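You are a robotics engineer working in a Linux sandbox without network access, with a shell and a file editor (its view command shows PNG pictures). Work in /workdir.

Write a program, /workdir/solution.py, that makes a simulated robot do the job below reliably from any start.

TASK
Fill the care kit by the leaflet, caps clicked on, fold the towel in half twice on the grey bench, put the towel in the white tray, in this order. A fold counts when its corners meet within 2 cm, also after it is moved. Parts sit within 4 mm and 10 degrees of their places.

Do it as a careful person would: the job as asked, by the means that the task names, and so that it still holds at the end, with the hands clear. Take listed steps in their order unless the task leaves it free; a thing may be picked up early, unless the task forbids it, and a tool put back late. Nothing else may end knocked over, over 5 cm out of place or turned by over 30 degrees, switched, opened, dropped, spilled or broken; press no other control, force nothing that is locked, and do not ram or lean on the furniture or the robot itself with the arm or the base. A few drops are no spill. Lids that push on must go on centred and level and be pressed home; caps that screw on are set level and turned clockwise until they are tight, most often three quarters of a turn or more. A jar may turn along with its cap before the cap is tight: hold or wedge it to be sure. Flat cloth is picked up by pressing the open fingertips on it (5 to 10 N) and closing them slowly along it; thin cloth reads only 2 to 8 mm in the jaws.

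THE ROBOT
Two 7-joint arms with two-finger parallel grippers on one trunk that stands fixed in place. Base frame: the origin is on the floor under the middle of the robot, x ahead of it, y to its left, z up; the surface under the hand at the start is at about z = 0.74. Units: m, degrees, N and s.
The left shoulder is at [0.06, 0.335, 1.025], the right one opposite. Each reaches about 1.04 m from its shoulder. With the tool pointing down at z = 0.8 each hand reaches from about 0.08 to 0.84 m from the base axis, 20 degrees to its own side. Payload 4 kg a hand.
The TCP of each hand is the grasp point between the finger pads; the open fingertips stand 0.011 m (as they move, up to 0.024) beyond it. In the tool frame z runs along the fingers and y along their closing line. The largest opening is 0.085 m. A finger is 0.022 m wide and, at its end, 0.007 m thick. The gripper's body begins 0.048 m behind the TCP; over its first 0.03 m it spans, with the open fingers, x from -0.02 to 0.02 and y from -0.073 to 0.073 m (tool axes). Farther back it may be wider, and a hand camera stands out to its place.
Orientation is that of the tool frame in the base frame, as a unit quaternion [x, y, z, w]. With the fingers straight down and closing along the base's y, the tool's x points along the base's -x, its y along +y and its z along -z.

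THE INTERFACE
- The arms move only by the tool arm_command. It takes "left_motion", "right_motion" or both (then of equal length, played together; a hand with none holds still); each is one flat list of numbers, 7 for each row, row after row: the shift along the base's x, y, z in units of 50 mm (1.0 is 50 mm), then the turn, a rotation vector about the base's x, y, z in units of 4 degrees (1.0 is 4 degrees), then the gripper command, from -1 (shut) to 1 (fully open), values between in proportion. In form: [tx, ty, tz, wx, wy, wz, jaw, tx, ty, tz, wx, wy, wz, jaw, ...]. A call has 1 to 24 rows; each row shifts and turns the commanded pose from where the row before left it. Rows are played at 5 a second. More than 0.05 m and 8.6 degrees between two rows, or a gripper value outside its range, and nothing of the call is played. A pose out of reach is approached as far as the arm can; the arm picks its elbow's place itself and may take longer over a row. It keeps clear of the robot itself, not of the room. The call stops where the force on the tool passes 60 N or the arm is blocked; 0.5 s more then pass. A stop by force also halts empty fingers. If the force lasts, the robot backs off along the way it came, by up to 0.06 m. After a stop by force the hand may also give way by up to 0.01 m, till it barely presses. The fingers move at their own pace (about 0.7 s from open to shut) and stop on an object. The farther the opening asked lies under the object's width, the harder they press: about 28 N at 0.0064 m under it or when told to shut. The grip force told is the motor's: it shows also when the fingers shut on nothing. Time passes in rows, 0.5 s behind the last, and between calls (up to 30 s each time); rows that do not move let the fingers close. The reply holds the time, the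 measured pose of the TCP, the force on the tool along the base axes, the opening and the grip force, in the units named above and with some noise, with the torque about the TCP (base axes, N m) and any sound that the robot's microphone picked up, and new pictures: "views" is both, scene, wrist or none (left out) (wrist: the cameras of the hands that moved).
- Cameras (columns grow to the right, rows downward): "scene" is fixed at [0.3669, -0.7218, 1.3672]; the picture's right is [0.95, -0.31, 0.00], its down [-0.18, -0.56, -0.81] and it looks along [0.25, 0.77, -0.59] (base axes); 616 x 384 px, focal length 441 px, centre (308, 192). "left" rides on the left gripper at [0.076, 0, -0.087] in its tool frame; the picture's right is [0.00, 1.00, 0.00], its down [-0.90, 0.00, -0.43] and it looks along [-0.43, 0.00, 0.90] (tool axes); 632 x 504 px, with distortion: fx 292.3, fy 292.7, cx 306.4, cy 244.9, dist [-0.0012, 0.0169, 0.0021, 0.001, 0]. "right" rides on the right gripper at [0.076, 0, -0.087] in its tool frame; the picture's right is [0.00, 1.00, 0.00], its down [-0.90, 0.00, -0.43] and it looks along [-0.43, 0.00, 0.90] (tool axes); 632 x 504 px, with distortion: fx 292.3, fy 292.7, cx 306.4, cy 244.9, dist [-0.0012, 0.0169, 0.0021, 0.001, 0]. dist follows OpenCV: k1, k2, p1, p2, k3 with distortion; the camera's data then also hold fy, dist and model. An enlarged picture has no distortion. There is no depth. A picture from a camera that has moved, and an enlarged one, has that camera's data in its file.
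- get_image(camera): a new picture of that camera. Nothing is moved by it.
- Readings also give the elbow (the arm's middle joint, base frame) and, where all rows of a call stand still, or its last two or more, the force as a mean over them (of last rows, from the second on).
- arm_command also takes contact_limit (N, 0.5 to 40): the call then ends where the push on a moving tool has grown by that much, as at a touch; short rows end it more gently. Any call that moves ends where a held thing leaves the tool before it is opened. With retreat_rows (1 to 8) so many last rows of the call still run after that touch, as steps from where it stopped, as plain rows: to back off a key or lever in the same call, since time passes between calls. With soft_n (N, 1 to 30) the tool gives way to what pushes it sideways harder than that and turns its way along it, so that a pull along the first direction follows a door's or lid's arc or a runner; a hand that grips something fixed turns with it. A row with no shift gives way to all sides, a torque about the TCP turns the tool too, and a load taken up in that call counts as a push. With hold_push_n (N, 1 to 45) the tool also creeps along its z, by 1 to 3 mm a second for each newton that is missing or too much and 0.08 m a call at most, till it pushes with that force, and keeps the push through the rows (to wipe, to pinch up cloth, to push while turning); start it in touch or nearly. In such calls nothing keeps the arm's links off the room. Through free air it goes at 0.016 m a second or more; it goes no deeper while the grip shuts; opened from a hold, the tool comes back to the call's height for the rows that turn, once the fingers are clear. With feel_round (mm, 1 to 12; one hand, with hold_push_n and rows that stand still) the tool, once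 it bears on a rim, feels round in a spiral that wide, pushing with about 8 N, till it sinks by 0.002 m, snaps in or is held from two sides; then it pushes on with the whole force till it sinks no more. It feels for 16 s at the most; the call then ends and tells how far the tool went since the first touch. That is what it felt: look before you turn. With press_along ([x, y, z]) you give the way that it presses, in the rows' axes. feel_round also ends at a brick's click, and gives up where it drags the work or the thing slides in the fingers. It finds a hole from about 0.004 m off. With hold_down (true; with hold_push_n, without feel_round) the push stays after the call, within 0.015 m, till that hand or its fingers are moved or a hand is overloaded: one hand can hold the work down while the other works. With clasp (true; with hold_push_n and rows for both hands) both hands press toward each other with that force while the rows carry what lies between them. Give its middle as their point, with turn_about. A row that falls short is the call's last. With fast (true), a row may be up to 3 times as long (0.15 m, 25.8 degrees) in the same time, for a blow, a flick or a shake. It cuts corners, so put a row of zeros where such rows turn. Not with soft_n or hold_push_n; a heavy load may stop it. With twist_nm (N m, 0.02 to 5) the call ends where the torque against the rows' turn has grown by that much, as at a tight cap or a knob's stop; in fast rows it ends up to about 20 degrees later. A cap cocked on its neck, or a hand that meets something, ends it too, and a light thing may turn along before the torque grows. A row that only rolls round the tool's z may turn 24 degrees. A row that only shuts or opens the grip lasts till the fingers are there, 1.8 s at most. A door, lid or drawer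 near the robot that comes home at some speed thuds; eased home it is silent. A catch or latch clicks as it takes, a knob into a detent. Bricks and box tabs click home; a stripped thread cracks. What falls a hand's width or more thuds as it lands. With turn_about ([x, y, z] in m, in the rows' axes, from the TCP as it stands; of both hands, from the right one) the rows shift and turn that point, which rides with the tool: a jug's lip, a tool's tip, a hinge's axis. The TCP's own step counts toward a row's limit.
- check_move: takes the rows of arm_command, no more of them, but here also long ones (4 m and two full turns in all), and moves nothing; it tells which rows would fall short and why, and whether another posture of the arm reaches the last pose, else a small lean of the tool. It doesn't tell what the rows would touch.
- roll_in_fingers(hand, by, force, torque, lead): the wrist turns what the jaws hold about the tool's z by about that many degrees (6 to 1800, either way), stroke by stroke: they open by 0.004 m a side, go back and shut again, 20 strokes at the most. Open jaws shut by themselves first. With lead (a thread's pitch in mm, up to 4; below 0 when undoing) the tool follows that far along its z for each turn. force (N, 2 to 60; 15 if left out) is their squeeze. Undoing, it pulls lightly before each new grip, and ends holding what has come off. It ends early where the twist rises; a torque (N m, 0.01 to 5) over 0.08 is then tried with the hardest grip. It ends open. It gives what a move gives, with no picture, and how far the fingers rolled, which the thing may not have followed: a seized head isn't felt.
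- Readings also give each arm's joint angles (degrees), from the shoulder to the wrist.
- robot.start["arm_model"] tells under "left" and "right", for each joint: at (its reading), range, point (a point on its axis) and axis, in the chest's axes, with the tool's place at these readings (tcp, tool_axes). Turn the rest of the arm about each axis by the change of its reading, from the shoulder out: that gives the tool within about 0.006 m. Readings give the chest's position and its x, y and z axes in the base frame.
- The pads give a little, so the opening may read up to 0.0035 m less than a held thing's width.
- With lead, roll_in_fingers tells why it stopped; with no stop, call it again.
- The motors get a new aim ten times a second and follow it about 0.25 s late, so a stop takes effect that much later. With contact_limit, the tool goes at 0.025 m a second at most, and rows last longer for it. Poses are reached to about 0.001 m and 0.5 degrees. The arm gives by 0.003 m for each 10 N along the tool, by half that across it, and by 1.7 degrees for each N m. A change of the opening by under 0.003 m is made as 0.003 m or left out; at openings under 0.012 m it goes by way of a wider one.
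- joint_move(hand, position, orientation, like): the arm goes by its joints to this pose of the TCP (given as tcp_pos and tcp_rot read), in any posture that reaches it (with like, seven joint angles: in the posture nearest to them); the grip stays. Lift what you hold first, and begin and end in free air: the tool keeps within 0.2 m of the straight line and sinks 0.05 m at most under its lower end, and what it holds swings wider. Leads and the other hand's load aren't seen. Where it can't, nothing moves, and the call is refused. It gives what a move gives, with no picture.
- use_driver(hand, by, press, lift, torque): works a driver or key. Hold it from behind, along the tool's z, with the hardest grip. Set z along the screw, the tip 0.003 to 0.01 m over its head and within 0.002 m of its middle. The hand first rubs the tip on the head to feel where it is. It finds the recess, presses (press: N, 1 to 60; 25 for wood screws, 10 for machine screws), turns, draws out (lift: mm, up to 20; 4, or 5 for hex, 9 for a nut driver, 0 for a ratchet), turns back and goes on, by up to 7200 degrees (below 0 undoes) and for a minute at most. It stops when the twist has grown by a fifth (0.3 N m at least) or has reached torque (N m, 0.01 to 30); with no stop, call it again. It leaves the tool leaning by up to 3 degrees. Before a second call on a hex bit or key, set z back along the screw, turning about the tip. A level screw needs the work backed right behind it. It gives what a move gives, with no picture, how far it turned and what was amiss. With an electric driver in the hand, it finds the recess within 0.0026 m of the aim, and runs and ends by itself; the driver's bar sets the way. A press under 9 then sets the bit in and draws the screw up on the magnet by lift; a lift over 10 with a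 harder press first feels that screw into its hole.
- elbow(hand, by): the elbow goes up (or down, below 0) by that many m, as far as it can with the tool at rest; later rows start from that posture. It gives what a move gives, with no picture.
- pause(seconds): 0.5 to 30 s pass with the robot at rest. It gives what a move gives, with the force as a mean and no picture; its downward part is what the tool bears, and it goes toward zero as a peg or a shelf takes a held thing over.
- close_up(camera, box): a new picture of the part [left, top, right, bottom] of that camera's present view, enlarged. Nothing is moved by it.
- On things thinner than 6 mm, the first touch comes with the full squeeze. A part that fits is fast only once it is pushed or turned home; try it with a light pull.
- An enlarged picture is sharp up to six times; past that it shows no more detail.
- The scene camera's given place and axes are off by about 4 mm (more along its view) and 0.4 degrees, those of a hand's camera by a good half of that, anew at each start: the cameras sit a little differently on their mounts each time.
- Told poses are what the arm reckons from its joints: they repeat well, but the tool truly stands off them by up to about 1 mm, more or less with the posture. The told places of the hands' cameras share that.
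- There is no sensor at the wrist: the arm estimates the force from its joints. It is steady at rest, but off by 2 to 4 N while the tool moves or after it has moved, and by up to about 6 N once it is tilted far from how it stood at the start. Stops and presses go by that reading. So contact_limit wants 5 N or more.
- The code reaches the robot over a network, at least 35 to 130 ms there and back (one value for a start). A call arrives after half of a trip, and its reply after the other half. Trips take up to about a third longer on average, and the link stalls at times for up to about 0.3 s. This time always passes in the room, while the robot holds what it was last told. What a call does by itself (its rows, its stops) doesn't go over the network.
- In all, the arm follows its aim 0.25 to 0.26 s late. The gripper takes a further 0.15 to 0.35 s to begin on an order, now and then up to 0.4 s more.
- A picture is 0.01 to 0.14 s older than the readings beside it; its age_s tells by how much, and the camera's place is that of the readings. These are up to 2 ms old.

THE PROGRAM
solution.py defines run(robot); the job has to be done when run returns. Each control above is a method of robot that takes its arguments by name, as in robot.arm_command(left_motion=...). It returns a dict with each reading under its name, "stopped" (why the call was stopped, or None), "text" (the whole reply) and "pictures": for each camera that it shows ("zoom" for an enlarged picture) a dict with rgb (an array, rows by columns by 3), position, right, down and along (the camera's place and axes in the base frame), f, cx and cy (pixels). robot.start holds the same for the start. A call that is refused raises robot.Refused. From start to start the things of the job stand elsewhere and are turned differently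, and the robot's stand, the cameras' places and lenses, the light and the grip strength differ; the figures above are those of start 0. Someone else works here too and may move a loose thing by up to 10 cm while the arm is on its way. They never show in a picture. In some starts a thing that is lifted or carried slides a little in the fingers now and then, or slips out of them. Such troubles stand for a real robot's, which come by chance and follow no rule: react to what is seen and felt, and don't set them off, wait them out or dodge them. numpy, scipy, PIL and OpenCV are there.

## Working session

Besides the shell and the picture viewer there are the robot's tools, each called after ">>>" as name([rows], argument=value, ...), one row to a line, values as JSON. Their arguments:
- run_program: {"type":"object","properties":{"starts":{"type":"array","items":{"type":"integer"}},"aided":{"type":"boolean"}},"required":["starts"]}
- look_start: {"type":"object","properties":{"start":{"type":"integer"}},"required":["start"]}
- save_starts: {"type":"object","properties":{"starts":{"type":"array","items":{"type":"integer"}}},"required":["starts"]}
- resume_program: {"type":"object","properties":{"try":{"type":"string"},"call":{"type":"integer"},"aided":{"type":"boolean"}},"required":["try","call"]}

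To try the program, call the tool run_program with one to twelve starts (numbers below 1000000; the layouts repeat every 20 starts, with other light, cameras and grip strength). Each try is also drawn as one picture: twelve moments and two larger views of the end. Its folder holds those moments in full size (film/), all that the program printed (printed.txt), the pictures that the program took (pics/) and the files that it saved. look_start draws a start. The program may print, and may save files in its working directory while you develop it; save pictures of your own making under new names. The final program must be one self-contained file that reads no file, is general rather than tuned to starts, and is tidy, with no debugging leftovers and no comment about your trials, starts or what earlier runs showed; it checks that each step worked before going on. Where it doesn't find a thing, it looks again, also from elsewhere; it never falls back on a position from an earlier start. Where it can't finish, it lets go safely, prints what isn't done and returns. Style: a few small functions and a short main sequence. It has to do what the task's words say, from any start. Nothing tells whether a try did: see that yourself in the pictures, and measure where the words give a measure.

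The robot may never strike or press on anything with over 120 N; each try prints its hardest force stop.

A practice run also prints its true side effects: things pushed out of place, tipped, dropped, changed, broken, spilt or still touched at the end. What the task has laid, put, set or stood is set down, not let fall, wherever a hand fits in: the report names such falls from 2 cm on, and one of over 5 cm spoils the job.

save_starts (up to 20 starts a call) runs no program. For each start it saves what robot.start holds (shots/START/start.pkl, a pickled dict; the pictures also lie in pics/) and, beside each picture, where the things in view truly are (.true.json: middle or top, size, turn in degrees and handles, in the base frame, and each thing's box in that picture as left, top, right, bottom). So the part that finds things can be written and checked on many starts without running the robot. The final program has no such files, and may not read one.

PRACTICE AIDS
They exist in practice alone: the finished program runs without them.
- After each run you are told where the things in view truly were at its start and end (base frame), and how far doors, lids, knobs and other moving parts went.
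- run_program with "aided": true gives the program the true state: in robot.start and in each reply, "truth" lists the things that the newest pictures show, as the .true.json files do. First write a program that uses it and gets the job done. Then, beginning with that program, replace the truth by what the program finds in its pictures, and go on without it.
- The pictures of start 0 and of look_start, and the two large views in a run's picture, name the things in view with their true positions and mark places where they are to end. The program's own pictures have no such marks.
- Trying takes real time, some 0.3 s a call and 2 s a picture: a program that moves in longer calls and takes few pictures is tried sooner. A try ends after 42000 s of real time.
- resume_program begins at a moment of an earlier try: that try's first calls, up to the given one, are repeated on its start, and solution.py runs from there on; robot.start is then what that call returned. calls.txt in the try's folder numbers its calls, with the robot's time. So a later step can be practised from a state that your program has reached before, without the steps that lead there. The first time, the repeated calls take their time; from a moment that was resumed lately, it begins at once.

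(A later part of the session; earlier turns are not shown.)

```bash
cd /workdir && cat src/a_base.py src/e_main.py
```

```text
"""Fill the care kit, fold the towel twice and lay it in the tray."""
import collections
import itertools

import cv2
import numpy as np
from scipy import ndimage
from scipy.optimize import least_squares
from scipy.spatial.transform import Rotation

HANDS = ("left", "right")
SIDE = {"left": 1.0, "right": -1.0}
SHOULDER = {"left": np.array([0.06, 0.335, 1.025]), "right": np.array([0.06, -0.335, 1.025])}
WRIST_TO_TCP = 0.31
ARM_FOLDED, ARM_REACH = 0.262, 0.715
UPPER_ARM, FOREARM = 0.42, 0.315
OPEN = 0.085
BENCH_Z = 0.74
CAMERA_IN_TOOL = np.array([0.076, 0.0, -0.087])
CAMERA_PITCH = 25.5
UP = np.array([0.0, 0.0, 1.0])
FINGERS_DOWN = Rotation.from_quat([0.0, 1.0, 0.0, 0.0])
FELL_SHORT = "the arm fell short"
STEPS = ("fill the kit", "fold the towel twice", "put the towel in the tray")


class Failed(Exception):
    """A step of the job cannot be finished."""


# ---------------------------------------------------------------- geometry

def unit(v):
    return np.asarray(v, float) / max(np.linalg.norm(v), 1e-9)


def heading(degrees):
    return np.array([np.cos(np.radians(degrees)), np.sin(np.radians(degrees))])


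def bearing(v):
    return float(np.degrees(np.arctan2(v[1], v[0])))


def wrap(degrees):
    return (degrees + 180.0) % 360.0 - 180.0


def across(v):
    return np.array([-v[1], v[0]])


def from_frame(frame, xy):
    """Base-frame places of points that are given in a frame (x, y, yaw)."""
    xy = np.asarray(xy, float)
    return frame[:2] + xy[..., :1] * heading(frame[2]) + xy[..., 1:2] * heading(frame[2] + 90)


def to_frame(frame, xy):
    return (np.asarray(xy)[..., :2] - frame[:2]) @ np.array([heading(frame[2]), heading(frame[2] + 90)]).T


def at_height(xy, z):
    xy = np.asarray(xy, float)[..., :2]
    return np.concatenate([xy, np.broadcast_to(z, xy.shape[:-1])[..., None]], axis=-1)


# ---------------------------------------------------------------- motion
# A pose is [x, y, z, yaw, lean x, lean y, opening]. The yaw is not wrapped, so that it also
# says which way round the wrist turns; at 180 the camera is on the far side of the hand.
# The lean is the horizontal direction, in degrees, that the fingers point to.

def pose(position, yaw, lean=(0.0, 0.0), opening=OPEN):
    return np.array([*position, yaw, *lean, opening], float)


def changed(p, shift=(0.0, 0.0, 0.0), z=None, opening=None):
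    p = p.copy()
    p[:3] += shift
    p[2] = p[2] if z is None else z
    p[6] = p[6] if opening is None else opening
    return p


def rotation(p):
    lean = Rotation.from_rotvec([p[5], -p[4], 0.0], degrees=True)
    return lean * Rotation.from_euler("z", p[3], degrees=True) * FINGERS_DOWN


def finger_length(opening):
    """How far the fingertips stand beyond the TCP; the linkage pushes them out as it shuts."""
    return np.sqrt(0.0575 ** 2 - (opening / 2 - 0.0055) ** 2) - 0.033


def fingertip(p, side=0.0):
    """The point between the fingertips or, with a side, the end of that pad."""
    return p[:3] + rotation(p).apply([0.0, side * p[6] / 2, finger_length(p[6])])


def easy_yaw(hand, xy):
    """The yaw at which the last joint is in the middle of its range."""
    return 180.0 + bearing(np.asarray(xy)[:2] - SHOULDER[hand][:2])


def stretch(hand, p, shifts=0.0):
    """Distance from the shoulder to the wrist, also with the pose shifted."""
    return np.linalg.norm(p[:3] + shifts - WRIST_TO_TCP * rotation(p).apply(UP) - SHOULDER[hand], axis=-1)


def at_ease(hand, p):
    """Whether the arm reaches a pose without standing its upper arm on end."""
    return ARM_FOLDED + 0.01 < stretch(hand, p) < ARM_REACH and stretch(hand, p, -UPPER_ARM * UP) > FOREARM + 0.03


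def within_reach(hand, p, outward=None):
    """The pose, with the fingers leant away from the shoulder or toward it as far as the arm needs."""
    p = p.copy()
    outward = unit(p[:2] - SHOULDER[hand][:2]) if outward is None else outward
    for _ in range(45):
        p[4:6] += outward * (int(stretch(hand, p) > ARM_REACH) - int(stretch(hand, p) < ARM_FOLDED))
    return p


def rows(start, path):
    """The rows of arm_command that lead from a pose through the poses of a path."""
    numbers = []
    for last, p in zip([start, *path], path):
        turn = (rotation(p) * rotation(last).inv()).as_rotvec(degrees=True)
        numbers += [*(p[:3] - last[:3]) / 0.05, *turn / 4, np.clip(2 * p[6] / OPEN - 1, -1, 1)]
    return [float(v) for v in numbers]


class Arms:
    """Keeps the commanded pose of both hands and turns poses into rows."""

    def __init__(self, robot):
        self.robot = robot
        self.reply = robot.start
        self.pose = {}
        self.snaps = 0
        self.mount = {hand: np.zeros(6) for hand in HANDS}
        for hand in HANDS:
            yaw = easy_yaw(hand, self.position(hand)) - SIDE[hand] * self.reply[hand + "_joint angles"][6]
            self.pose[hand] = pose(self.position(hand), yaw, opening=min(self.width(hand), OPEN))
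            self.sync(hand)

    def position(self, hand):
        return np.array(self.reply[hand + "_tcp_pos"])

    def force(self, hand):
        return np.array(self.reply[hand + "_force"])

    def width(self, hand):
        return self.reply[hand + "_gripper_width"]

    def sync(self, hand):
        """Take the measured pose as the commanded one."""
        old = self.pose[hand]
        turn = Rotation.from_quat(self.reply[hand + "_tcp_rot"])
        along = turn.apply(UP)
        lean = unit(along[:2]) * np.degrees(np.arccos(min(-along[2], 1.0)))
        rest = rotation(pose(UP, 0.0, lean)).inv() * turn
        yaw = -bearing(rest.apply([1.0, 0.0, 0.0]))
        self.pose[hand] = pose(self.position(hand), old[3] + wrap(yaw - old[3]), lean, old[6])

    def send(self, paths, options):
        """One call with a pose a row for each hand in paths. Returns why it did not get to their end, if so."""
        self.reply = self.robot.arm_command(**{h + "_motion": rows(self.pose[h], path) for h, path in paths.items()}, **options)
        self.pose.update({h: path[-1].copy() for h, path in paths.items()})
        self.snaps += "snap" in self.reply["text"]
        why = self.reply["stopped"] or (FELL_SHORT if any(map(self.astray, paths)) else None)
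        for hand in paths if why else ():
            self.sync(hand)
        return why

    def play(self, paths, **options):
        """Play paths of any length; an arm that falls short gets a second try."""
        for first in range(0, len(next(iter(paths.values()))), 24):
            part = {h: path[first:first + 24] for h, path in paths.items()}
            why = self.send(part, options)
            if why == FELL_SHORT:
                print("   short", {h: ((self.pose[h] - path[-1])[:6] * [1000, 1000, 1000, 1, 1, 1]).round().tolist() for h, path in part.items()})
                again = self.lines([{h: path[-1] for h, path in part.items()}], 0.03, 2)
                why = self.send({h: path[:24] for h, path in again.items()}, options)
            if why:
                return why
        return None

    def astray(self, hand):
        """Whether the hand is off its commanded pose without pressing on something."""
        turn = Rotation.from_quat(self.reply[hand + "_tcp_rot"]) * rotation(self.pose[hand]).inv()
        off = np.linalg.norm(self.position(hand) - self.pose[hand][:3]) > 0.008 or turn.magnitude() > np.radians(6)
        return off and np.linalg.norm(self.force(hand)) < 9

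    def lines(self, goals, step, rest):
        """Paths that go straight through the goals, each a dict of poses by hand, then stand for rest rows."""
        paths = {hand: [self.pose[hand]] for hand in goals[0]}
        for goal in goals:
            spans = [np.abs(goal[hand] - path[-1]) for hand, path in paths.items()]
            count = max(max(np.linalg.norm(s[:3]) / step, (s[3] + np.linalg.norm(s[4:6])) / 8.4) for s in spans)
            for hand, path in paths.items():
                path += list(np.linspace(path[-1], goal[hand], max(int(np.ceil(count - 1e-6)), 1) + 1)[1:])
        return {hand: path[1:] + path[-1:] * rest for hand, path in paths.items()}

    def move(self, *goals, step=0.04, rest=0, **options):
        return self.play(self.lines(goals, step, rest), **options)

    def go(self, hand, *poses, **options):
        return self.move(*[{hand: p} for p in poses], **options)

    def reaches(self, *goals):
        """Whether the hands could go straight through the goals, eight at the most."""
        motions = {}
        for hand in goals[0]:
            nodes = [self.pose[hand]] + [goal[hand] for goal in goals]
            motions[hand + "_motion"] = rows(nodes[0], [p for a, b in zip(nodes, nodes[1:]) for p in np.linspace(a, b, 4)[1:]])
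        try:
            self.checked = self.robot.check_move(**motions)["text"]
            return "short" not in self.checked
        except self.robot.Refused:
            return False

    def twisted(self, hand):
        """Whether the arm has wound itself round its shoulder or has turned its wrist over."""
        joints, p = self.reply[hand + "_joint angles"], self.pose[hand]
        toward = -SIDE[hand] * bearing(p[:3] - WRIST_TO_TCP * rotation(p).apply(UP) - SHOULDER[hand])
        return joints[1] < 0 or abs(joints[0] - toward) > 75 or joints[5] < 0

    def untwist(self, hand, p=None):
        """If the arm is twisted, go by its joints to a pose, or to the present one, in the usual posture."""
        if not self.twisted(hand):
            return
        p = self.pose[hand] if p is None else p
        wrist = p[:3] - WRIST_TO_TCP * rotation(p).apply(UP)
        like = [-SIDE[hand] * bearing(wrist - SHOULDER[hand]) - 15, 25, -25, 100, 10, 60, SIDE[hand] * (easy_yaw(hand, wrist) - p[3])]
        print("untwist", hand, self.reply[hand + "_joint angles"])
        try:
            self.reply = self.robot.joint_move(hand=hand, position=p[:3].tolist(), orientation=rotation(p).as_quat().tolist(),
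                                               like=[float(np.clip(j, -170, 170)) for j in like])
        except self.robot.Refused as why:
            print("   now refused", why)
            return
        print("   now", self.reply[hand + "_joint angles"], self.reply["t"])
        self.pose[hand] = changed(p, opening=self.pose[hand][6])
        self.sync(hand)

    def seen(self, hand):
        """The hand's picture from the end of the last move."""
        picture = self.reply.get("pictures", {}).get(hand) or self.robot.get_image(camera=hand)["pictures"][hand]
        return remounted(picture, self.mount[hand])

    def close_up(self, hand, picture, point, half):
        """An enlarged picture of what lies within half of a point in the hand's present picture."""
        size = np.clip(half * picture["f"] / np.linalg.norm(point - picture["position"]), 40, 200) * np.array([1.25, 1.0])
        middle = np.clip(project(picture, point), size, picture["rgb"].shape[1::-1] - size)
        reply = self.robot.close_up(camera=hand, box=[int(v) for v in (*middle - size, *middle + size)])
        return remounted(reply["pictures"]["zoom"], self.mount[hand])


# ---------------------------------------------------------------- pictures

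def project(picture, points):
    """Pixels of points in the base frame."""
    d = np.asarray(points, float) - picture["position"]
    depth = np.maximum(d @ picture["along"], 1e-3)
    x, y = d @ picture["right"] / depth, d @ picture["down"] / depth
    if "dist" in picture:
        k1, k2, p1, p2, k3 = picture["dist"]
        r2 = np.minimum(x * x + y * y, 4.0)
        gain = 1 + r2 * (k1 + r2 * (k2 + r2 * k3))
        x, y = (x * gain + 2 * p1 * x * y + p2 * (r2 + 2 * x * x),
                y * gain + p1 * (r2 + 2 * y * y) + 2 * p2 * x * y)
    return np.stack([picture["cx"] + picture["f"] * x, picture["cy"] + picture.get("fy", picture["f"]) * y], axis=-1)


def triangulate(pictures, pixels, guess):
    """The point that is seen at a pixel of each picture, and by how much the lines of sight miss it."""
    def misses(point):
        return np.concatenate([(project(p, point) - pixel) / p["f"] * np.linalg.norm(guess - p["position"]) for p, pixel in zip(pictures, pixels)])

    fit = least_squares(misses, guess, method="lm")
    return fit.x, np.abs(fit.fun).max()


def sample(image, pixels, outside=0.0):
    """Values of an image at pixels (rows by columns by 2) that count from the picture's corner."""
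    pixels = (pixels - 0.5).astype(np.float32)
    return cv2.remap(image, pixels[..., 0], pixels[..., 1], cv2.INTER_LINEAR,
                     borderMode=cv2.BORDER_CONSTANT, borderValue=[outside] * 4)


class Plan:
    """A square grid on a level plane; the first index runs along x, the second along y."""

    def __init__(self, centre, half, cell, z):
        self.cell, self.z = cell, z
        self.size = 2 * int(round(half / cell)) + 1
        self.origin = np.asarray(centre, float)[:2] - cell * (self.size // 2)
        self.points = at_height(self.place(np.moveaxis(np.indices((self.size, self.size)), 0, -1)), z)

    def place(self, index):
        return self.origin + self.cell * np.asarray(index)

    def index(self, xy):
        return (np.asarray(xy)[..., :2] - self.origin) / self.cell

    def draw(self, picture, image, outside=0.0):
        return sample(image, project(picture, self.points), outside)


def remounted(picture, mount):
    """The picture with its camera shifted and turned in its own axes."""
    axes = np.array([picture["right"], picture["down"], picture["along"]])
    right, down, along = Rotation.from_rotvec(mount[3:]).as_matrix().T @ axes
    return dict(picture, position=picture["position"] + mount[:3] @ axes, right=right, down=down, along=along)


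def in_view(picture, pixels):
    """Which pixels lie in the picture and clear of the fingers."""
    rows, columns = picture["rgb"].shape[:2]
    fingers = (pixels[..., 1] > picture["cy"] + 25) & ("dist" in picture)
    return (pixels > 2).all(axis=-1) & (pixels < [columns - 2, rows - 2]).all(axis=-1) & ~fingers


def steps_seen(picture, frame, model, reach):
    """Where the steps from dark to light of a model (rows of x, y, z and the way to the light side) are seen:
    model points, pixels and normals in m a pixel. Also how many of the model's points were in view."""
    model = np.array(model)
    points = at_height(from_frame(frame, model), model[:, 2])
    outward = at_height(from_frame(frame * [0, 0, 1], model[:, 3:]), 0.0)
    offsets = np.linspace(-reach, reach, 41)
    lines = project(picture, points[:, None] + offsets[:, None] * outward[:, None])
    rise = np.gradient(sample(cv2.GaussianBlur(picture["rgb"].mean(axis=2), (0, 0), 0.7), lines), offsets, axis=1)
    peak = rise.argmax(axis=1)
    weight = np.maximum(rise - 0.5 * rise.max(axis=1, keepdims=True), 0) * (np.abs(offsets - offsets[peak, None]) < 0.0015)
    found = points + outward * (weight @ offsets / (weight.sum(axis=1) + 1e-9))[:, None]
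    pixels = project(picture, found)
    tangent = project(picture, found + 0.001 * np.cross(outward, UP)) - pixels
    scale = np.linalg.norm(found - picture["position"], axis=1) / picture["f"] / (np.linalg.norm(tangent, axis=1) + 1e-9)
    visible = in_view(picture, lines).all(axis=1)
    seen = visible & (peak > 1) & (peak < 39) & (rise.max(axis=1) > 12 * np.percentile(picture["rgb"][::8, ::8], 80))
    return model[seen, :3], pixels[seen], (tangent[:, ::-1] * [-1, 1] * scale[:, None])[seen], visible.sum()


def fit_edges(model_of, pictures, frame, mount, reach):
    """The frame of a thing with straight edges, the camera's mounting error (refined only from
    several pictures), and the share of the edges in view that agree with them."""
    steps = np.diag([0.001, 0.001, 0.4, 0.001, 0.001, 0.001, 0.003, 0.003, 0.003])[:9 if len(pictures) > 1 else 3]
    state = np.r_[frame, mount]
    for width in (reach, max(reach / 2, 0.003), 0.003, 0.002):
        edges = [steps_seen(remounted(p, state[3:]), state[:3], model_of(state[:3], p["position"]), width) for p in pictures]

        def gaps(trial):
            return 1000 * np.concatenate([
                ((project(remounted(picture, trial[3:]), at_height(from_frame(trial, model), model[:, 2])) - pixels) * normals).sum(axis=1)
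                for picture, (model, pixels, normals, _) in zip(pictures, edges)])

        def misfit(change):
            trial, soft = state + change @ steps, 200 * width
            return np.r_[soft * np.arctan(gaps(trial) / soft), 0.2 * change[:3], 500 * trial[3:6], 400 * trial[6:]]

        state = state + least_squares(misfit, np.zeros(len(steps)), max_nfev=15).x @ steps
    return state[:3], state[3:], np.sum(np.abs(gaps(state)) < 1.5) / (sum(edge[3] for edge in edges) + 15)


def bench_colour(picture):
    """The colour of the commonest plain, nearly grey surface in a picture."""
    rgb = cv2.GaussianBlur(picture["rgb"].astype(np.float32), (0, 0), 2)[::4, ::4].reshape(-1, 3) + 4
    tint = np.log(rgb[:, [0, 2]] / rgb[:, [1]])
    grey = (np.abs(tint).max(axis=1) < 0.28) & (rgb[:, 1] > 0.5 * np.percentile(rgb[:, 1], 90))
    if grey.sum() < 50:
        return np.full(3, 160.0)
    votes, *edges = np.histogram2d(*tint[grey].T, bins=56, range=[[-0.28, 0.28]] * 2)
    peak = np.unravel_index(ndimage.gaussian_filter(votes, 1.0).argmax(), votes.shape)
    mode = np.array([edge[k] + 0.005 for edge, k in zip(edges, peak)])
    return np.median(rgb[grey & (np.abs(tint - mode).max(axis=1) < 0.04)], axis=0)


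def balanced(picture, white=None, blur=0.8):
    """The picture's colours relative to the bench's."""
    rgb = cv2.GaussianBlur(picture["rgb"].astype(np.float32), (0, 0), blur) + 4
    return (rgb / (bench_colour(picture) if white is None else white)).astype(np.float32)


def view_pose(target, distance, yaw, lean=0.0, off_axis=0.0, opening=OPEN):
    """A pose whose camera has the target off_axis degrees above the middle of its picture.
    The fingers lean toward the camera's side by lean degrees."""
    p = pose(UP, yaw, -lean * heading(yaw), opening)
    angle = np.radians(CAMERA_PITCH - off_axis)
    p[:3] = target - rotation(p).apply(CAMERA_IN_TOOL + distance * np.array([-np.sin(angle), 0.0, np.cos(angle)]))
    return p


# ---------------------------------------------------------------- the job

def fold_and_stow(towel, kit, undone):
    """Fold the towel twice and lay it in the tray. What goes wrong is put down and begun anew."""
    towel.survey_bench()
    for _ in range(4):
        undone[:] = STEPS[1:]
        try:
            towel.first_fold(towel.draw_out())
            corners = towel.check_folded(towel.second_fold())
            undone.pop(0)
            tray = kit.locate_tray()
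            towel.hand_over(towel.pick_folded(corners))
            towel.lay_in(tray)
            towel.check_stowed(tray)
            return undone.clear()
        except Spoilt as trouble:
            print("Beginning anew:", trouble)
            towel.put_down()
    raise Failed("the towel went wrong again and again")


def run(robot):
    arms = Arms(robot)
    kit, towel, undone = Kit(arms), Towel(arms), list(STEPS)
    try:
        kit.fill()
        undone.pop(0)
        fold_and_stow(towel, kit, undone)
    except (Failed, robot.Refused) as why:
        print(f"Not done: {', '.join(undone)} ({why}).")
        (kit if STEPS[0] in undone else towel).put_down()
```

```bash
cd /workdir && cat exp_kit20.py && cat exp_towel19.py && cat kl.py && cat t58.py && cat t59.py && cat freeze.sh
```

```text
import sys; sys.path.insert(0,'/workdir')
import os, sol, dev, json, pickle, glob, copy, kd
from sol import *
dev.install(sol)
CFG={}; TRUE={}
mm=lambda v:(np.asarray(v)*1000).round().astype(int).tolist()
def kitnote(self,part,pictures):
    if part is not None: return
    for n,k in kd.NAMES.items():
        t=TRUE.get(k)
        if not t or n in self.placed: continue
        if n in self.fallen:
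            f,a=self.fallen[n]; dev.log('  STATE',n,'fallen',mm(f+a*PART[n].height/2),round(bearing(a)) if a[2]>-.5 else 'inv','true',mm(t['centre']),t['yaw'],t['tilt'])
        elif t['tilt']>10 or n not in self.loose: dev.log('  STATE',n,'WRONG','loose' if n in self.loose else 'missing','true',mm(t['centre']),t['yaw'],t['tilt'])
    pickle.dump(dict(pictures=[{k:v for k,v in p.items() if k!='maps'} for p in pictures],tray=self.tray,true=dict(TRUE),placed=dict(self.placed),loose=dict(self.loose),fallen=dict(self.fallen)),open(f"survey_{len(glob.glob('survey_*')):02d}.pkl",'wb'))
Kit.note=kitnote
real_carry,real_fit,real_shift=Kit.carry,Kit.fit,Kit.shift
def carry(self,part,source,target):
    if CFG['drop'].pop(part.name,None) is None: return real_carry(self,part,source,target)
    rng=CFG['rng']; route=low_route(part,self.hand,self.holding(source),source,target,self.posts(part.name))
    share=rng.uniform(0.1,0.8); mid=route[0]+share*(route[-1]-route[0]); mid[2]=max(p[2] for p in route)+0.02
    p=self.holding(mid); p[4:6]=-rng.uniform(32,50)*heading(p[3])
    self.go(self.holding(at_height(source,mid[2])),p,step=0.03); self.go(changed(self.arms.pose['right'],opening=part.width+0.02),rest=2)
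    dev.log('PROVOKED drop',part.name,mm(mid))
    return self.look(changed(self.holding(mid),z=HOVER_Z,opening=part.width-0.007))
def fit(self,part):
    if CFG['invert'].pop(part.name,None) is None: return real_fit(self,part)
    dev.log('PROVOKED invert',part.name)
    self.fallen[part.name]=self.loose.pop(part.name)+part.height*UP,-UP; self.stand_up(part); return False
Kit.carry,Kit.fit=carry,fit
def stop(*a): dev.log('KIT done',a[0].arms.reply['t'])
sol.fold_and_stow=stop
BASES=[p.name for p in PARTS if not p.onto]; CAPS=[p.name for p in PARTS if p.onto]
def run(robot):
    dev.watch(robot,None); cmd=robot.arm_command; n=dev.start_no(); TRUE.clear()
    def arm_command(**k):
        r=cmd(**k); TRUE.update({t['name']:t for t in r.get('truth') or [] if 'centre' in t}); return r
    robot.arm_command=arm_command
    CFG.update(rng=np.random.default_rng(n),drop={BASES[n%6]:1,BASES[(n+3-n//6%2)%6]:1,CAPS[n%4]:1},invert={CAPS[(n+1)%4]:1} if n%2==0 else {})
    sol.run(robot)
import sys; sys.path.insert(0,'/workdir')
import os, sol, dev, json, pickle, glob, copy
from sol import *
dev.install(sol)
CFG={}
def corners(self):
    t=dev.truth(self.arms.reply,'towel') or dev.PICS.get('truth')
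    return np.array(t['own_corners'])
def nearest(self,p):
    c=corners(self); return c[np.linalg.norm(c-p,axis=1).argmin()]
def in_tool(p,c): return rotation(p).inv().apply(c-fingertip(p))
mm=lambda v:(np.asarray(v)*1000).round().astype(int).tolist()
# tag: (hand whose fingertips the scene camera enlarges or 'c' for the corners, hand cameras to take)
SHOTS={'lifted':(None,[]),'gripped':(None,['left']),'FOLD1':(None,[]),'FOLD2':(None,[]),'look':(None,[]),'END':(None,[]),
       'laid':('c',[]),'off':(None,[]),'find':(None,[]),'arc':(None,[]),'over':('left',[]),'offered':('left',['right']),'passed':('right',[]),'bent':('right',[]),'combed':('right',['right']),'rightgrip':('right',[])}
def note(self,tag,value=None):
    arms=self.arms; c=corners(self); arms.mount['scene']=np.zeros(6); CFG['towel']=self
    if tag=='tip': return dev.log('   tip err',mm(value-nearest(self,value)))
    if tag.endswith(' off'):
        p=arms.pose[tag.split()[0]]; d=np.linalg.norm(c-fingertip(p),axis=1)
        return dev.log('   ',tag,[mm(in_tool(p,k)) for k in c[d<max(0.1,d.min()+1e-6)]],'w',round(arms.width(tag.split()[0])*1000,1))
    if tag=='near':
        b=c[np.argsort(c[:,2])[:2]]; b=b[np.argsort(-b[:,1])]
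        return dev.log('   near err',[(mm(value[h][0]-b[k,:2]),'z',mm(b[k,2]-0.74),'gap',mm(value[h][1])) for k,h in enumerate(HANDS)],mm(np.linalg.norm(value['left'][0]-value['right'][0])))
    if tag=='stack':
        return dev.log('   stack err',[mm(value-k[:2]) for k in c[np.argsort(c[:,1])[:2]]])
    dev.note(self,tag); tag=tag.split()[0]
    if tag=='look':
        CFG.setdefault('t0',arms.reply['t'])
        if arms.reply['t']-CFG['t0']>LIMIT: raise Failed('dev time limit')
    if tag not in SHOTS: return
    who,cams=SHOTS[tag]; pics={h:p for h,p in (arms.reply.get('pictures') or {}).items() if h in HANDS}; zoom={}
    if who:
        point=c.mean(axis=0) if who=='c' else fingertip(arms.pose[who])-0.04*UP
        zoom['scene']=arms.close_up('scene',arms.robot.start['pictures']['scene'],point,0.16)
    if tag in('FOLD2','END'):
        h='left' if tag=='FOLD2' else 'right'; zoom[h]=arms.close_up(h,arms.seen(h),c.mean(axis=0),0.05)
        zoom['scene']=arms.close_up('scene',arms.robot.start['pictures']['scene'],c.mean(axis=0),0.16)
    for h in cams:
        if h not in pics: pics[h]=arms.robot.get_image(camera=h)['pictures'][h]
    n=len(glob.glob('snap_*.pkl'))
    pickle.dump(dict(tag=tag,t=arms.reply['t'],wide={h:remounted(p,arms.mount[h]) for h,p in pics.items()},zoom=zoom,corners=c,pose={h:p.copy() for h,p in arms.pose.items()}),open(f'snap_{n:02d}_{tag}.pkl','wb'))
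Towel.note=note
KIT=not os.environ.get('NOKIT')
real_survey=Towel.survey_bench
def survey(self):
    CFG['towel']=self; dev.log('KIT done',self.arms.reply['t']); real_survey(self)
Towel.survey_bench=survey
if not KIT:
    Kit.fill=lambda self:None
    Kit.locate_tray=lambda self:np.array([CFG['towel'].front+0.24,CFG['towel'].left-0.23,0.0])
real_check=Towel.check_stowed
def check(self,tray):
    try: real_check(self,tray)
    finally: dev.log('in tray',mm(to_frame(tray,corners(self))-POCKET))
Towel.check_stowed=check
def run(robot):
    dev.watch(robot,None); dev.count_pics(robot); CFG.clear()
    sol.run(robot)
LIMIT=420
"""kl.py RUN START: compact kit log, from the first trouble on"""
import sys,re
for s in sys.argv[2:]:
    L=open(f'runs/{sys.argv[1]}_start{s}/log.txt').read().split('\n'); out=[]; last=None; seen=[]
    for l in L:
        if l.startswith(('  see','  tray','  grip','  route','  aim','  above','survey','  felt','  found','  hollow','  MOVED','    [')) : continue
        l=l.replace(', ',',')
        l=re.sub(r'lane (\S+) .* (\S+)$',lambda m:f'lane {m.group(1)} {m.group(2)[:3]}',l)
        l=re.sub(r'shift (\S+) (\S+) \[.* (\S+) *\]',r'shift \1 \2 \3',l).strip()
        if l.startswith('STATE'):
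            k=l.split(' true')[1]; k=(l.split()[1],k,'WRONG' in l)
            if k in seen: continue
            seen.append(k); l='\n  '+l[6:]+'\n'
        out.append(l[:140])
    print('=====',s); print('; '.join(out).replace('\n; ','\n').replace('; \n','\n').replace('\n\n','\n'))
"""offline: stand_up on the stored surveys with the kinematic stand-in"""
import os,sys; sys.path.insert(0,'/workdir')
from t57 import *
import fake, builtins
sol.print=builtins.print
for d,n,placed in(('070_start329',9,['mist bottle','blower','dropper','swab tube']),('061_start267',7,['mist bottle'])):
    tray,pics=survey(d,-1); arms=Arms(fake.Fake(n)); kit=Kit(arms); kit.tray=tray
    kit.placed={k:np.r_[PART[k].hole,HOLE_Z] for k in placed}; kit.survey_tray=lambda:pics
    t=time.time(); kit.survey(); print(time.time()-t,kit.fallen)
    kit.holds=lambda part:True
    play=arms.play
    def p(paths,**o):
        print('    ',len(paths['right']),np.round(fingertip(paths['right'][-1]),3),paths['right'][-1][3:].round(3),o); return play(paths,**o)
    arms.play=p
    for name in list(kit.fallen):
        t=time.time(); kit.stand_up(PART[name]); print(name,time.time()-t)
    kit.loose={}
    for name in list(kit.fallen):
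        t=time.time(); kit.stand_up(PART[name]); print(name,time.time()-t)
"""lane room for every layout with the kit full but for one base and its cap"""
import os,sys; sys.path.insert(0,'/workdir')
from sol import *
import sol, fake, kd
from truth import things
L=[]; sol.print=lambda *a:L.append(a)
for n in range(20):
    T=things(n); tr=T['white tray']
    for yaw in (tr['yaw'],tr['yaw']+180):
        f=np.r_[tr['centre'][:2],yaw]
        if to_frame(f,T['blue mist cap']['centre'])[1]<0: tray=f
    out=[]
    for name in('blower','mist bottle','brush','orange lid'):
        kit=Kit(Arms(fake.Fake(n))); kit.tray=tray
        for p in PARTS:
            if p.name==name: continue
            if p.onto==name: kit.loose[p.name]=at_height(np.array(T[kd.NAMES[p.name]]['centre']),FLOOR_Z)
            else: kit.placed[p.name]=np.r_[(PART[p.onto] if p.onto else p).hole,HOLE_Z+p.seat]
        for tilt in QUARTER_TURN:
            kit.choose_lane(PART[name],tilt); _,room,xy,yaw=L[-1]
            out.append((round(room*1000),None if yaw is None else round(yaw)))
    print(n,out)
#!/bin/sh
# freeze.sh DRIVER RUN: solution.py = the dev driver on a frozen copy of the source
cd /workdir; ./build.sh; cp sol.py sol_$2.py; rm -rf src_$2; cp -r src src_$2
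sed -e "s/^import os, sol,/import os, sol_$2 as sol,/" -e "s/^from sol import/from sol_$2 import/" $1.py > solution.py; head -3 solution.py
```

```bash
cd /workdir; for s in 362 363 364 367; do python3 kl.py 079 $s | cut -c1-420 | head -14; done
```

```text
===== 362
mist bottle; blower; dropper; PROVOKED drop dropper [594,-308,814]
  dropper fallen [578,-303,755] 170 true [578,-304,755] 80.0 90
  swab tube fallen [526,-306,757] -20 true [516,-304,757] -107.0 90
brush; grease pot; PROVOKED drop grease pot [575,-301,800]
  dropper fallen [592,-233,755] 170 true [591,-234,756] 81.0 90
  grease pot WRONG loose true [589,-354,761] -163.0 180
purple cap; blue cap; PROVOKED invert blue cap; lane 0.0041 248; lane -0.0031 104; grease pot; blue cap; swab tube; lane 0.0017 217; lane 0.01 266; shift True -0.0004 -0.0014; shift True -0.0004 0.0008; swab tube; grease pot; dropper; roll 0.0195 [-0.17 -0.98  0.  ] 0.0072
  dropper fallen [592,-236,755] 170 true [590,-237,755] 81.0 90
grease pot; dropper; roll 0.0221 [-0.17 -0.98  0.  ] 0.0097
  dropper fallen [590,-243,755] 170 true [589,-244,755] 81.0 90
grease pot; dropper; lane 0.0002 142; lane 0.0108 246; shift True -0.0002 -0.0006; shift True -0.0002 -0.0006; dropper
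  grease pot WRONG loose true [593,-350,761] -166.0 180
dropper; green cap; PROVOKED drop green cap [498,-298,836]
===== 363
mist bottle; PROVOKED drop mist bottle [520,-316,792]
  mist bottle fallen [504,-313,777] 170 true [505,-313,777] -99.0 90
blower; dropper; short {'right': [-7.0,6.0,-7.0,0.0,-1.0,1.0]}
  mist bottle fallen [500,-317,777] 170 true [502,-317,777] -99.0 90
swab tube; PROVOKED drop swab tube [567,-397,792]
  swab tube fallen [573,-470,757] -175 true [574,-471,757] 94.0 90
brush; grease pot; purple cap; blower; dropper; green cap; grease pot; blower; grease pot; mist bottle; lane -0.0014 226; lane 0.0049 136; shift True -0.0004 0.0094; shift True -0.0004 -0.0035; mist bottle; blue cap; PROVOKED drop blue cap [479,-344,850]
  blue cap fallen [485,-345,774] inv true [482,-345,758] -104.0 90
swab tube; lane -0.0007 258; lane 0.0108 158; shift True -0.0005 -0.0005; shift True -0.0005 0.001; swab tube; blue cap; lane 0.0108 148; lane -0.0006 258; shift False -0.0072 0.02
  blue cap fallen [487,-343,774] inv true [485,-343,758] -94.0 89
blower; grease pot; blue cap; lane -0.0006 258; lane 0.0108 148; shift False -0.0063 0.0183
  blue cap fallen [489,-343,774] 85 true [487,-343,758] -104.0 88
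grease pot; blue cap; roll 0.0034 [-0.97  0.26  0.  ] 0.0162; grease pot; blue cap; roll 0.0107 [ 1. -0.  0.] 0.0148; grease pot; blue cap; roll 0.0101 [ 1.    0.09 -0.  ] 0.0158; grease pot; Not done: fill the kit,fold the towel twice,put the towel in the tray (the grease pot is not in its place).; 
===== 364
mist bottle; blower; PROVOKED drop blower [435,-298,792]
  dropper fallen [361,-385,756] -115 true [361,-386,755] -25.0 90
  blower fallen [412,-371,765] -120 true [413,-372,766] -28.0 84
  blue cap fallen [366,-439,756] 65 true [365,-439,756] -22.0 90
swab tube; brush; PROVOKED drop brush [505,-393,792]
  brush fallen [497,-409,754] -165 true [497,-409,754] -76.0 90
grease pot; orange lid; PROVOKED invert orange lid; lane 0.0005 98.; lane -0.011 213
  dropper fallen [361,-385,756] -115 true [361,-386,756] -25.0 90
orange lid
  blue cap fallen [373,-441,756] 70 true [372,-442,756] -20.0 90
dropper; roll -0.004 [ 0.91 -0.42  0.  ] 0.0041; blue cap; roll -0.0037 [ 0.94 -0.34  0.  ] 0.0097; orange lid; blower; lane -0.0046 67.; lane 0.0114 146
  blower fallen [405,-349,765] -150 true [405,-349,766] -55.0 84
  green cap fallen [360,-384,753] 160 true [494,-464,754] -21.0 0
===== 367
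mist bottle; blower; PROVOKED drop blower [575,-447,792]
  blower fallen [607,-501,761] -125 true [607,-501,766] -29.0 84
  swab tube fallen [653,-388,757] 30 true [653,-388,757] -57.0 90
dropper; !! stopped in row 3 (right hand): it sank and bears again,or is held from two sides; the commanded pose is now the measured one {'right': [0; brush; grease pot; purple cap; orange lid; green cap; blue cap; PROVOKED drop blue cap [580,-479,850]
  blower fallen [608,-500,761] -125 true [608,-501,766] -29.0 84
  blue cap fallen [576,-501,756] 90 true [577,-498,764] 34.0 111
swab tube; lane 0.0108 234; lane 0.0064 82.; shift True 0.0 -0.0014; shift True -0.0003 -0.0004
  blower fallen [608,-504,761] -125 true [608,-501,766] -30.0 84
  blue cap fallen [580,-492,756] 75 true [580,-493,756] -14.0 90
swab tube; PROVOKED drop swab tube [600,-360,792]
  swab tube fallen [589,-367,775] 180 true [589,-367,775] -89.0 89
blower; roll -0.0087 [ 0.82 -0.57  0.  ] 0.0112; blue cap; roll -0.0103 [-0.97  0.26  0.  ] -0.0038; blower; roll -0.0087 [ 0.82 -0.57  0.  ] 0.0105; swab tube; lane 0.0064 82.; lane 0.0108 234; shift True -0.0003 0.0011; shift True 0.0 -0.0004; swab tube; blue cap; roll -0.0095 [-0.97  0.26  0.  ] -0.0041; blower; roll -0.0122 [ 0.82 -0.57  0.  ] 0.011; blue cap; roll -0.0099 [-0.97  0.26  0.  ] -0.0043; blower; rol
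  blower fallen [609,-505,761] -125 true [610,-502,766] -30.0 84
```

```bash
cd /workdir && ls runs/079_start3*/survey_*.pkl | awk -F/ '{print $2}' | uniq -c; cat kd.py | head -20; cat fake.py | head -60
```

```text
     11 079_start356
     16 079_start357
     25 079_start358
     20 079_start359
     33 079_start360
     32 079_start361
     21 079_start362
     22 079_start363
     31 079_start364
     12 079_start365
     18 079_start367
     15 079_start368
import json,glob,numpy as np,dev
NAMES={'dropper':'anti-fog dropper','blower':'black dust blower','mist bottle':'lens mist bottle','swab tube':'yellow swab tube','brush':'purple lens brush','grease pot':'seal grease pot','purple cap':'purple brush cap','orange lid':'orange grease lid','green cap':'green dropper cap','blue cap':'blue mist cap'}
def data(run):
    fs=sorted(glob.glob(run+'/pics/*_right.png'))[1:]
    M=[json.loads(l) for l in open(run+'/meta.jsonl') if l.strip()]
    assert len(fs)==len(M),(len(fs),len(M))
    for f,m in zip(fs,M):
        T={t['name']:t for t in m['truth'] if 'centre' in t}
        m['foot']={n:np.array([*T[k]['centre'][:2],T[k]['foot_top_z'][0]]) for n,k in NAMES.items() if k in T}
        m['tray']=np.array([*T['white tray']['centre'][:2],T['white tray']['yaw']]) if 'white tray' in T else None
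        m['file']=f
    return M
"""Kinematic stand-in for smoke tests: python3 fake.py START"""
import sys,os,pickle,json,runpy,numpy as np,copy
from scipy.spatial.transform import Rotation as R
class Fake:
    class Refused(Exception): pass
    def __init__(s,n):
        s.start=pickle.load(open(f'/workdir/shots/{n}/start.pkl','rb'))
        s.start['truth']=[t for c in('scene','left','right') for t in json.load(open(f'/workdir/shots/{n}/pics/000_{c}.true.json'))['things']]
        s.r={k:v for k,v in s.start.items() if k!='arm_model'}; s.r['stopped']=None; s.n=0
    def arm_command(s,**k):
        r=dict(s.r); s.n+=1
        for h in('left','right'):
            if h+'_motion' not in k: continue
            rows=np.array(k[h+'_motion']).reshape(-1,7); assert 1<=len(rows)<=24
            lim=3 if k.get('fast') else 1
            p=np.array(r[h+'_tcp_pos']); q=R.from_quat(r[h+'_tcp_rot'])
            for w in rows:
                assert np.linalg.norm(w[:3])<=lim*1.0001 and np.linalg.norm(w[3:6])*4<=lim*8.6 and abs(w[6])<=1,w
                p=p+w[:3]*.05; q=R.from_rotvec(w[3:6]*4,degrees=True)*q
            r[h+'_tcp_pos']=p.round(4).tolist(); r[h+'_tcp_rot']=q.as_quat().tolist(); r[h+'_gripper_width']=max((w[6]+1)/2*.085,.0016)
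        r['t']+=len(rows)*.2+.5; s.r=r; return r
    def check_move(s,**k):
        for h in('left','right'):
            if h+'_motion' in k: assert len(k[h+'_motion'])<=24*7
        return {'text':'every row is in reach'}
    def joint_move(s,hand,position,orientation,like):
        s.r=dict(s.r); s.r[hand+'_tcp_pos']=position; s.r[hand+'_tcp_rot']=orientation; return s.r
    def pause(s,seconds): return s.r
    def elbow(s,**k): return s.r
    def get_image(s,camera): return {'pictures':{camera:s.start['pictures'][camera]},'truth':s.start['truth'],'text':''}
    def close_up(s,camera,box): return {'pictures':{'zoom':s.start['pictures'][camera]},'truth':s.start['truth'],'text':''}
if __name__=='__main__':
    n=int(sys.argv[1]); os.makedirs(f'/tmp/fake_start{n}',exist_ok=True); os.chdir(f'/tmp/fake_start{n}')
    f=Fake(n); runpy.run_path('/workdir/solution.py')['run'](f); print('calls',f.n,'t',f.r['t'])
```

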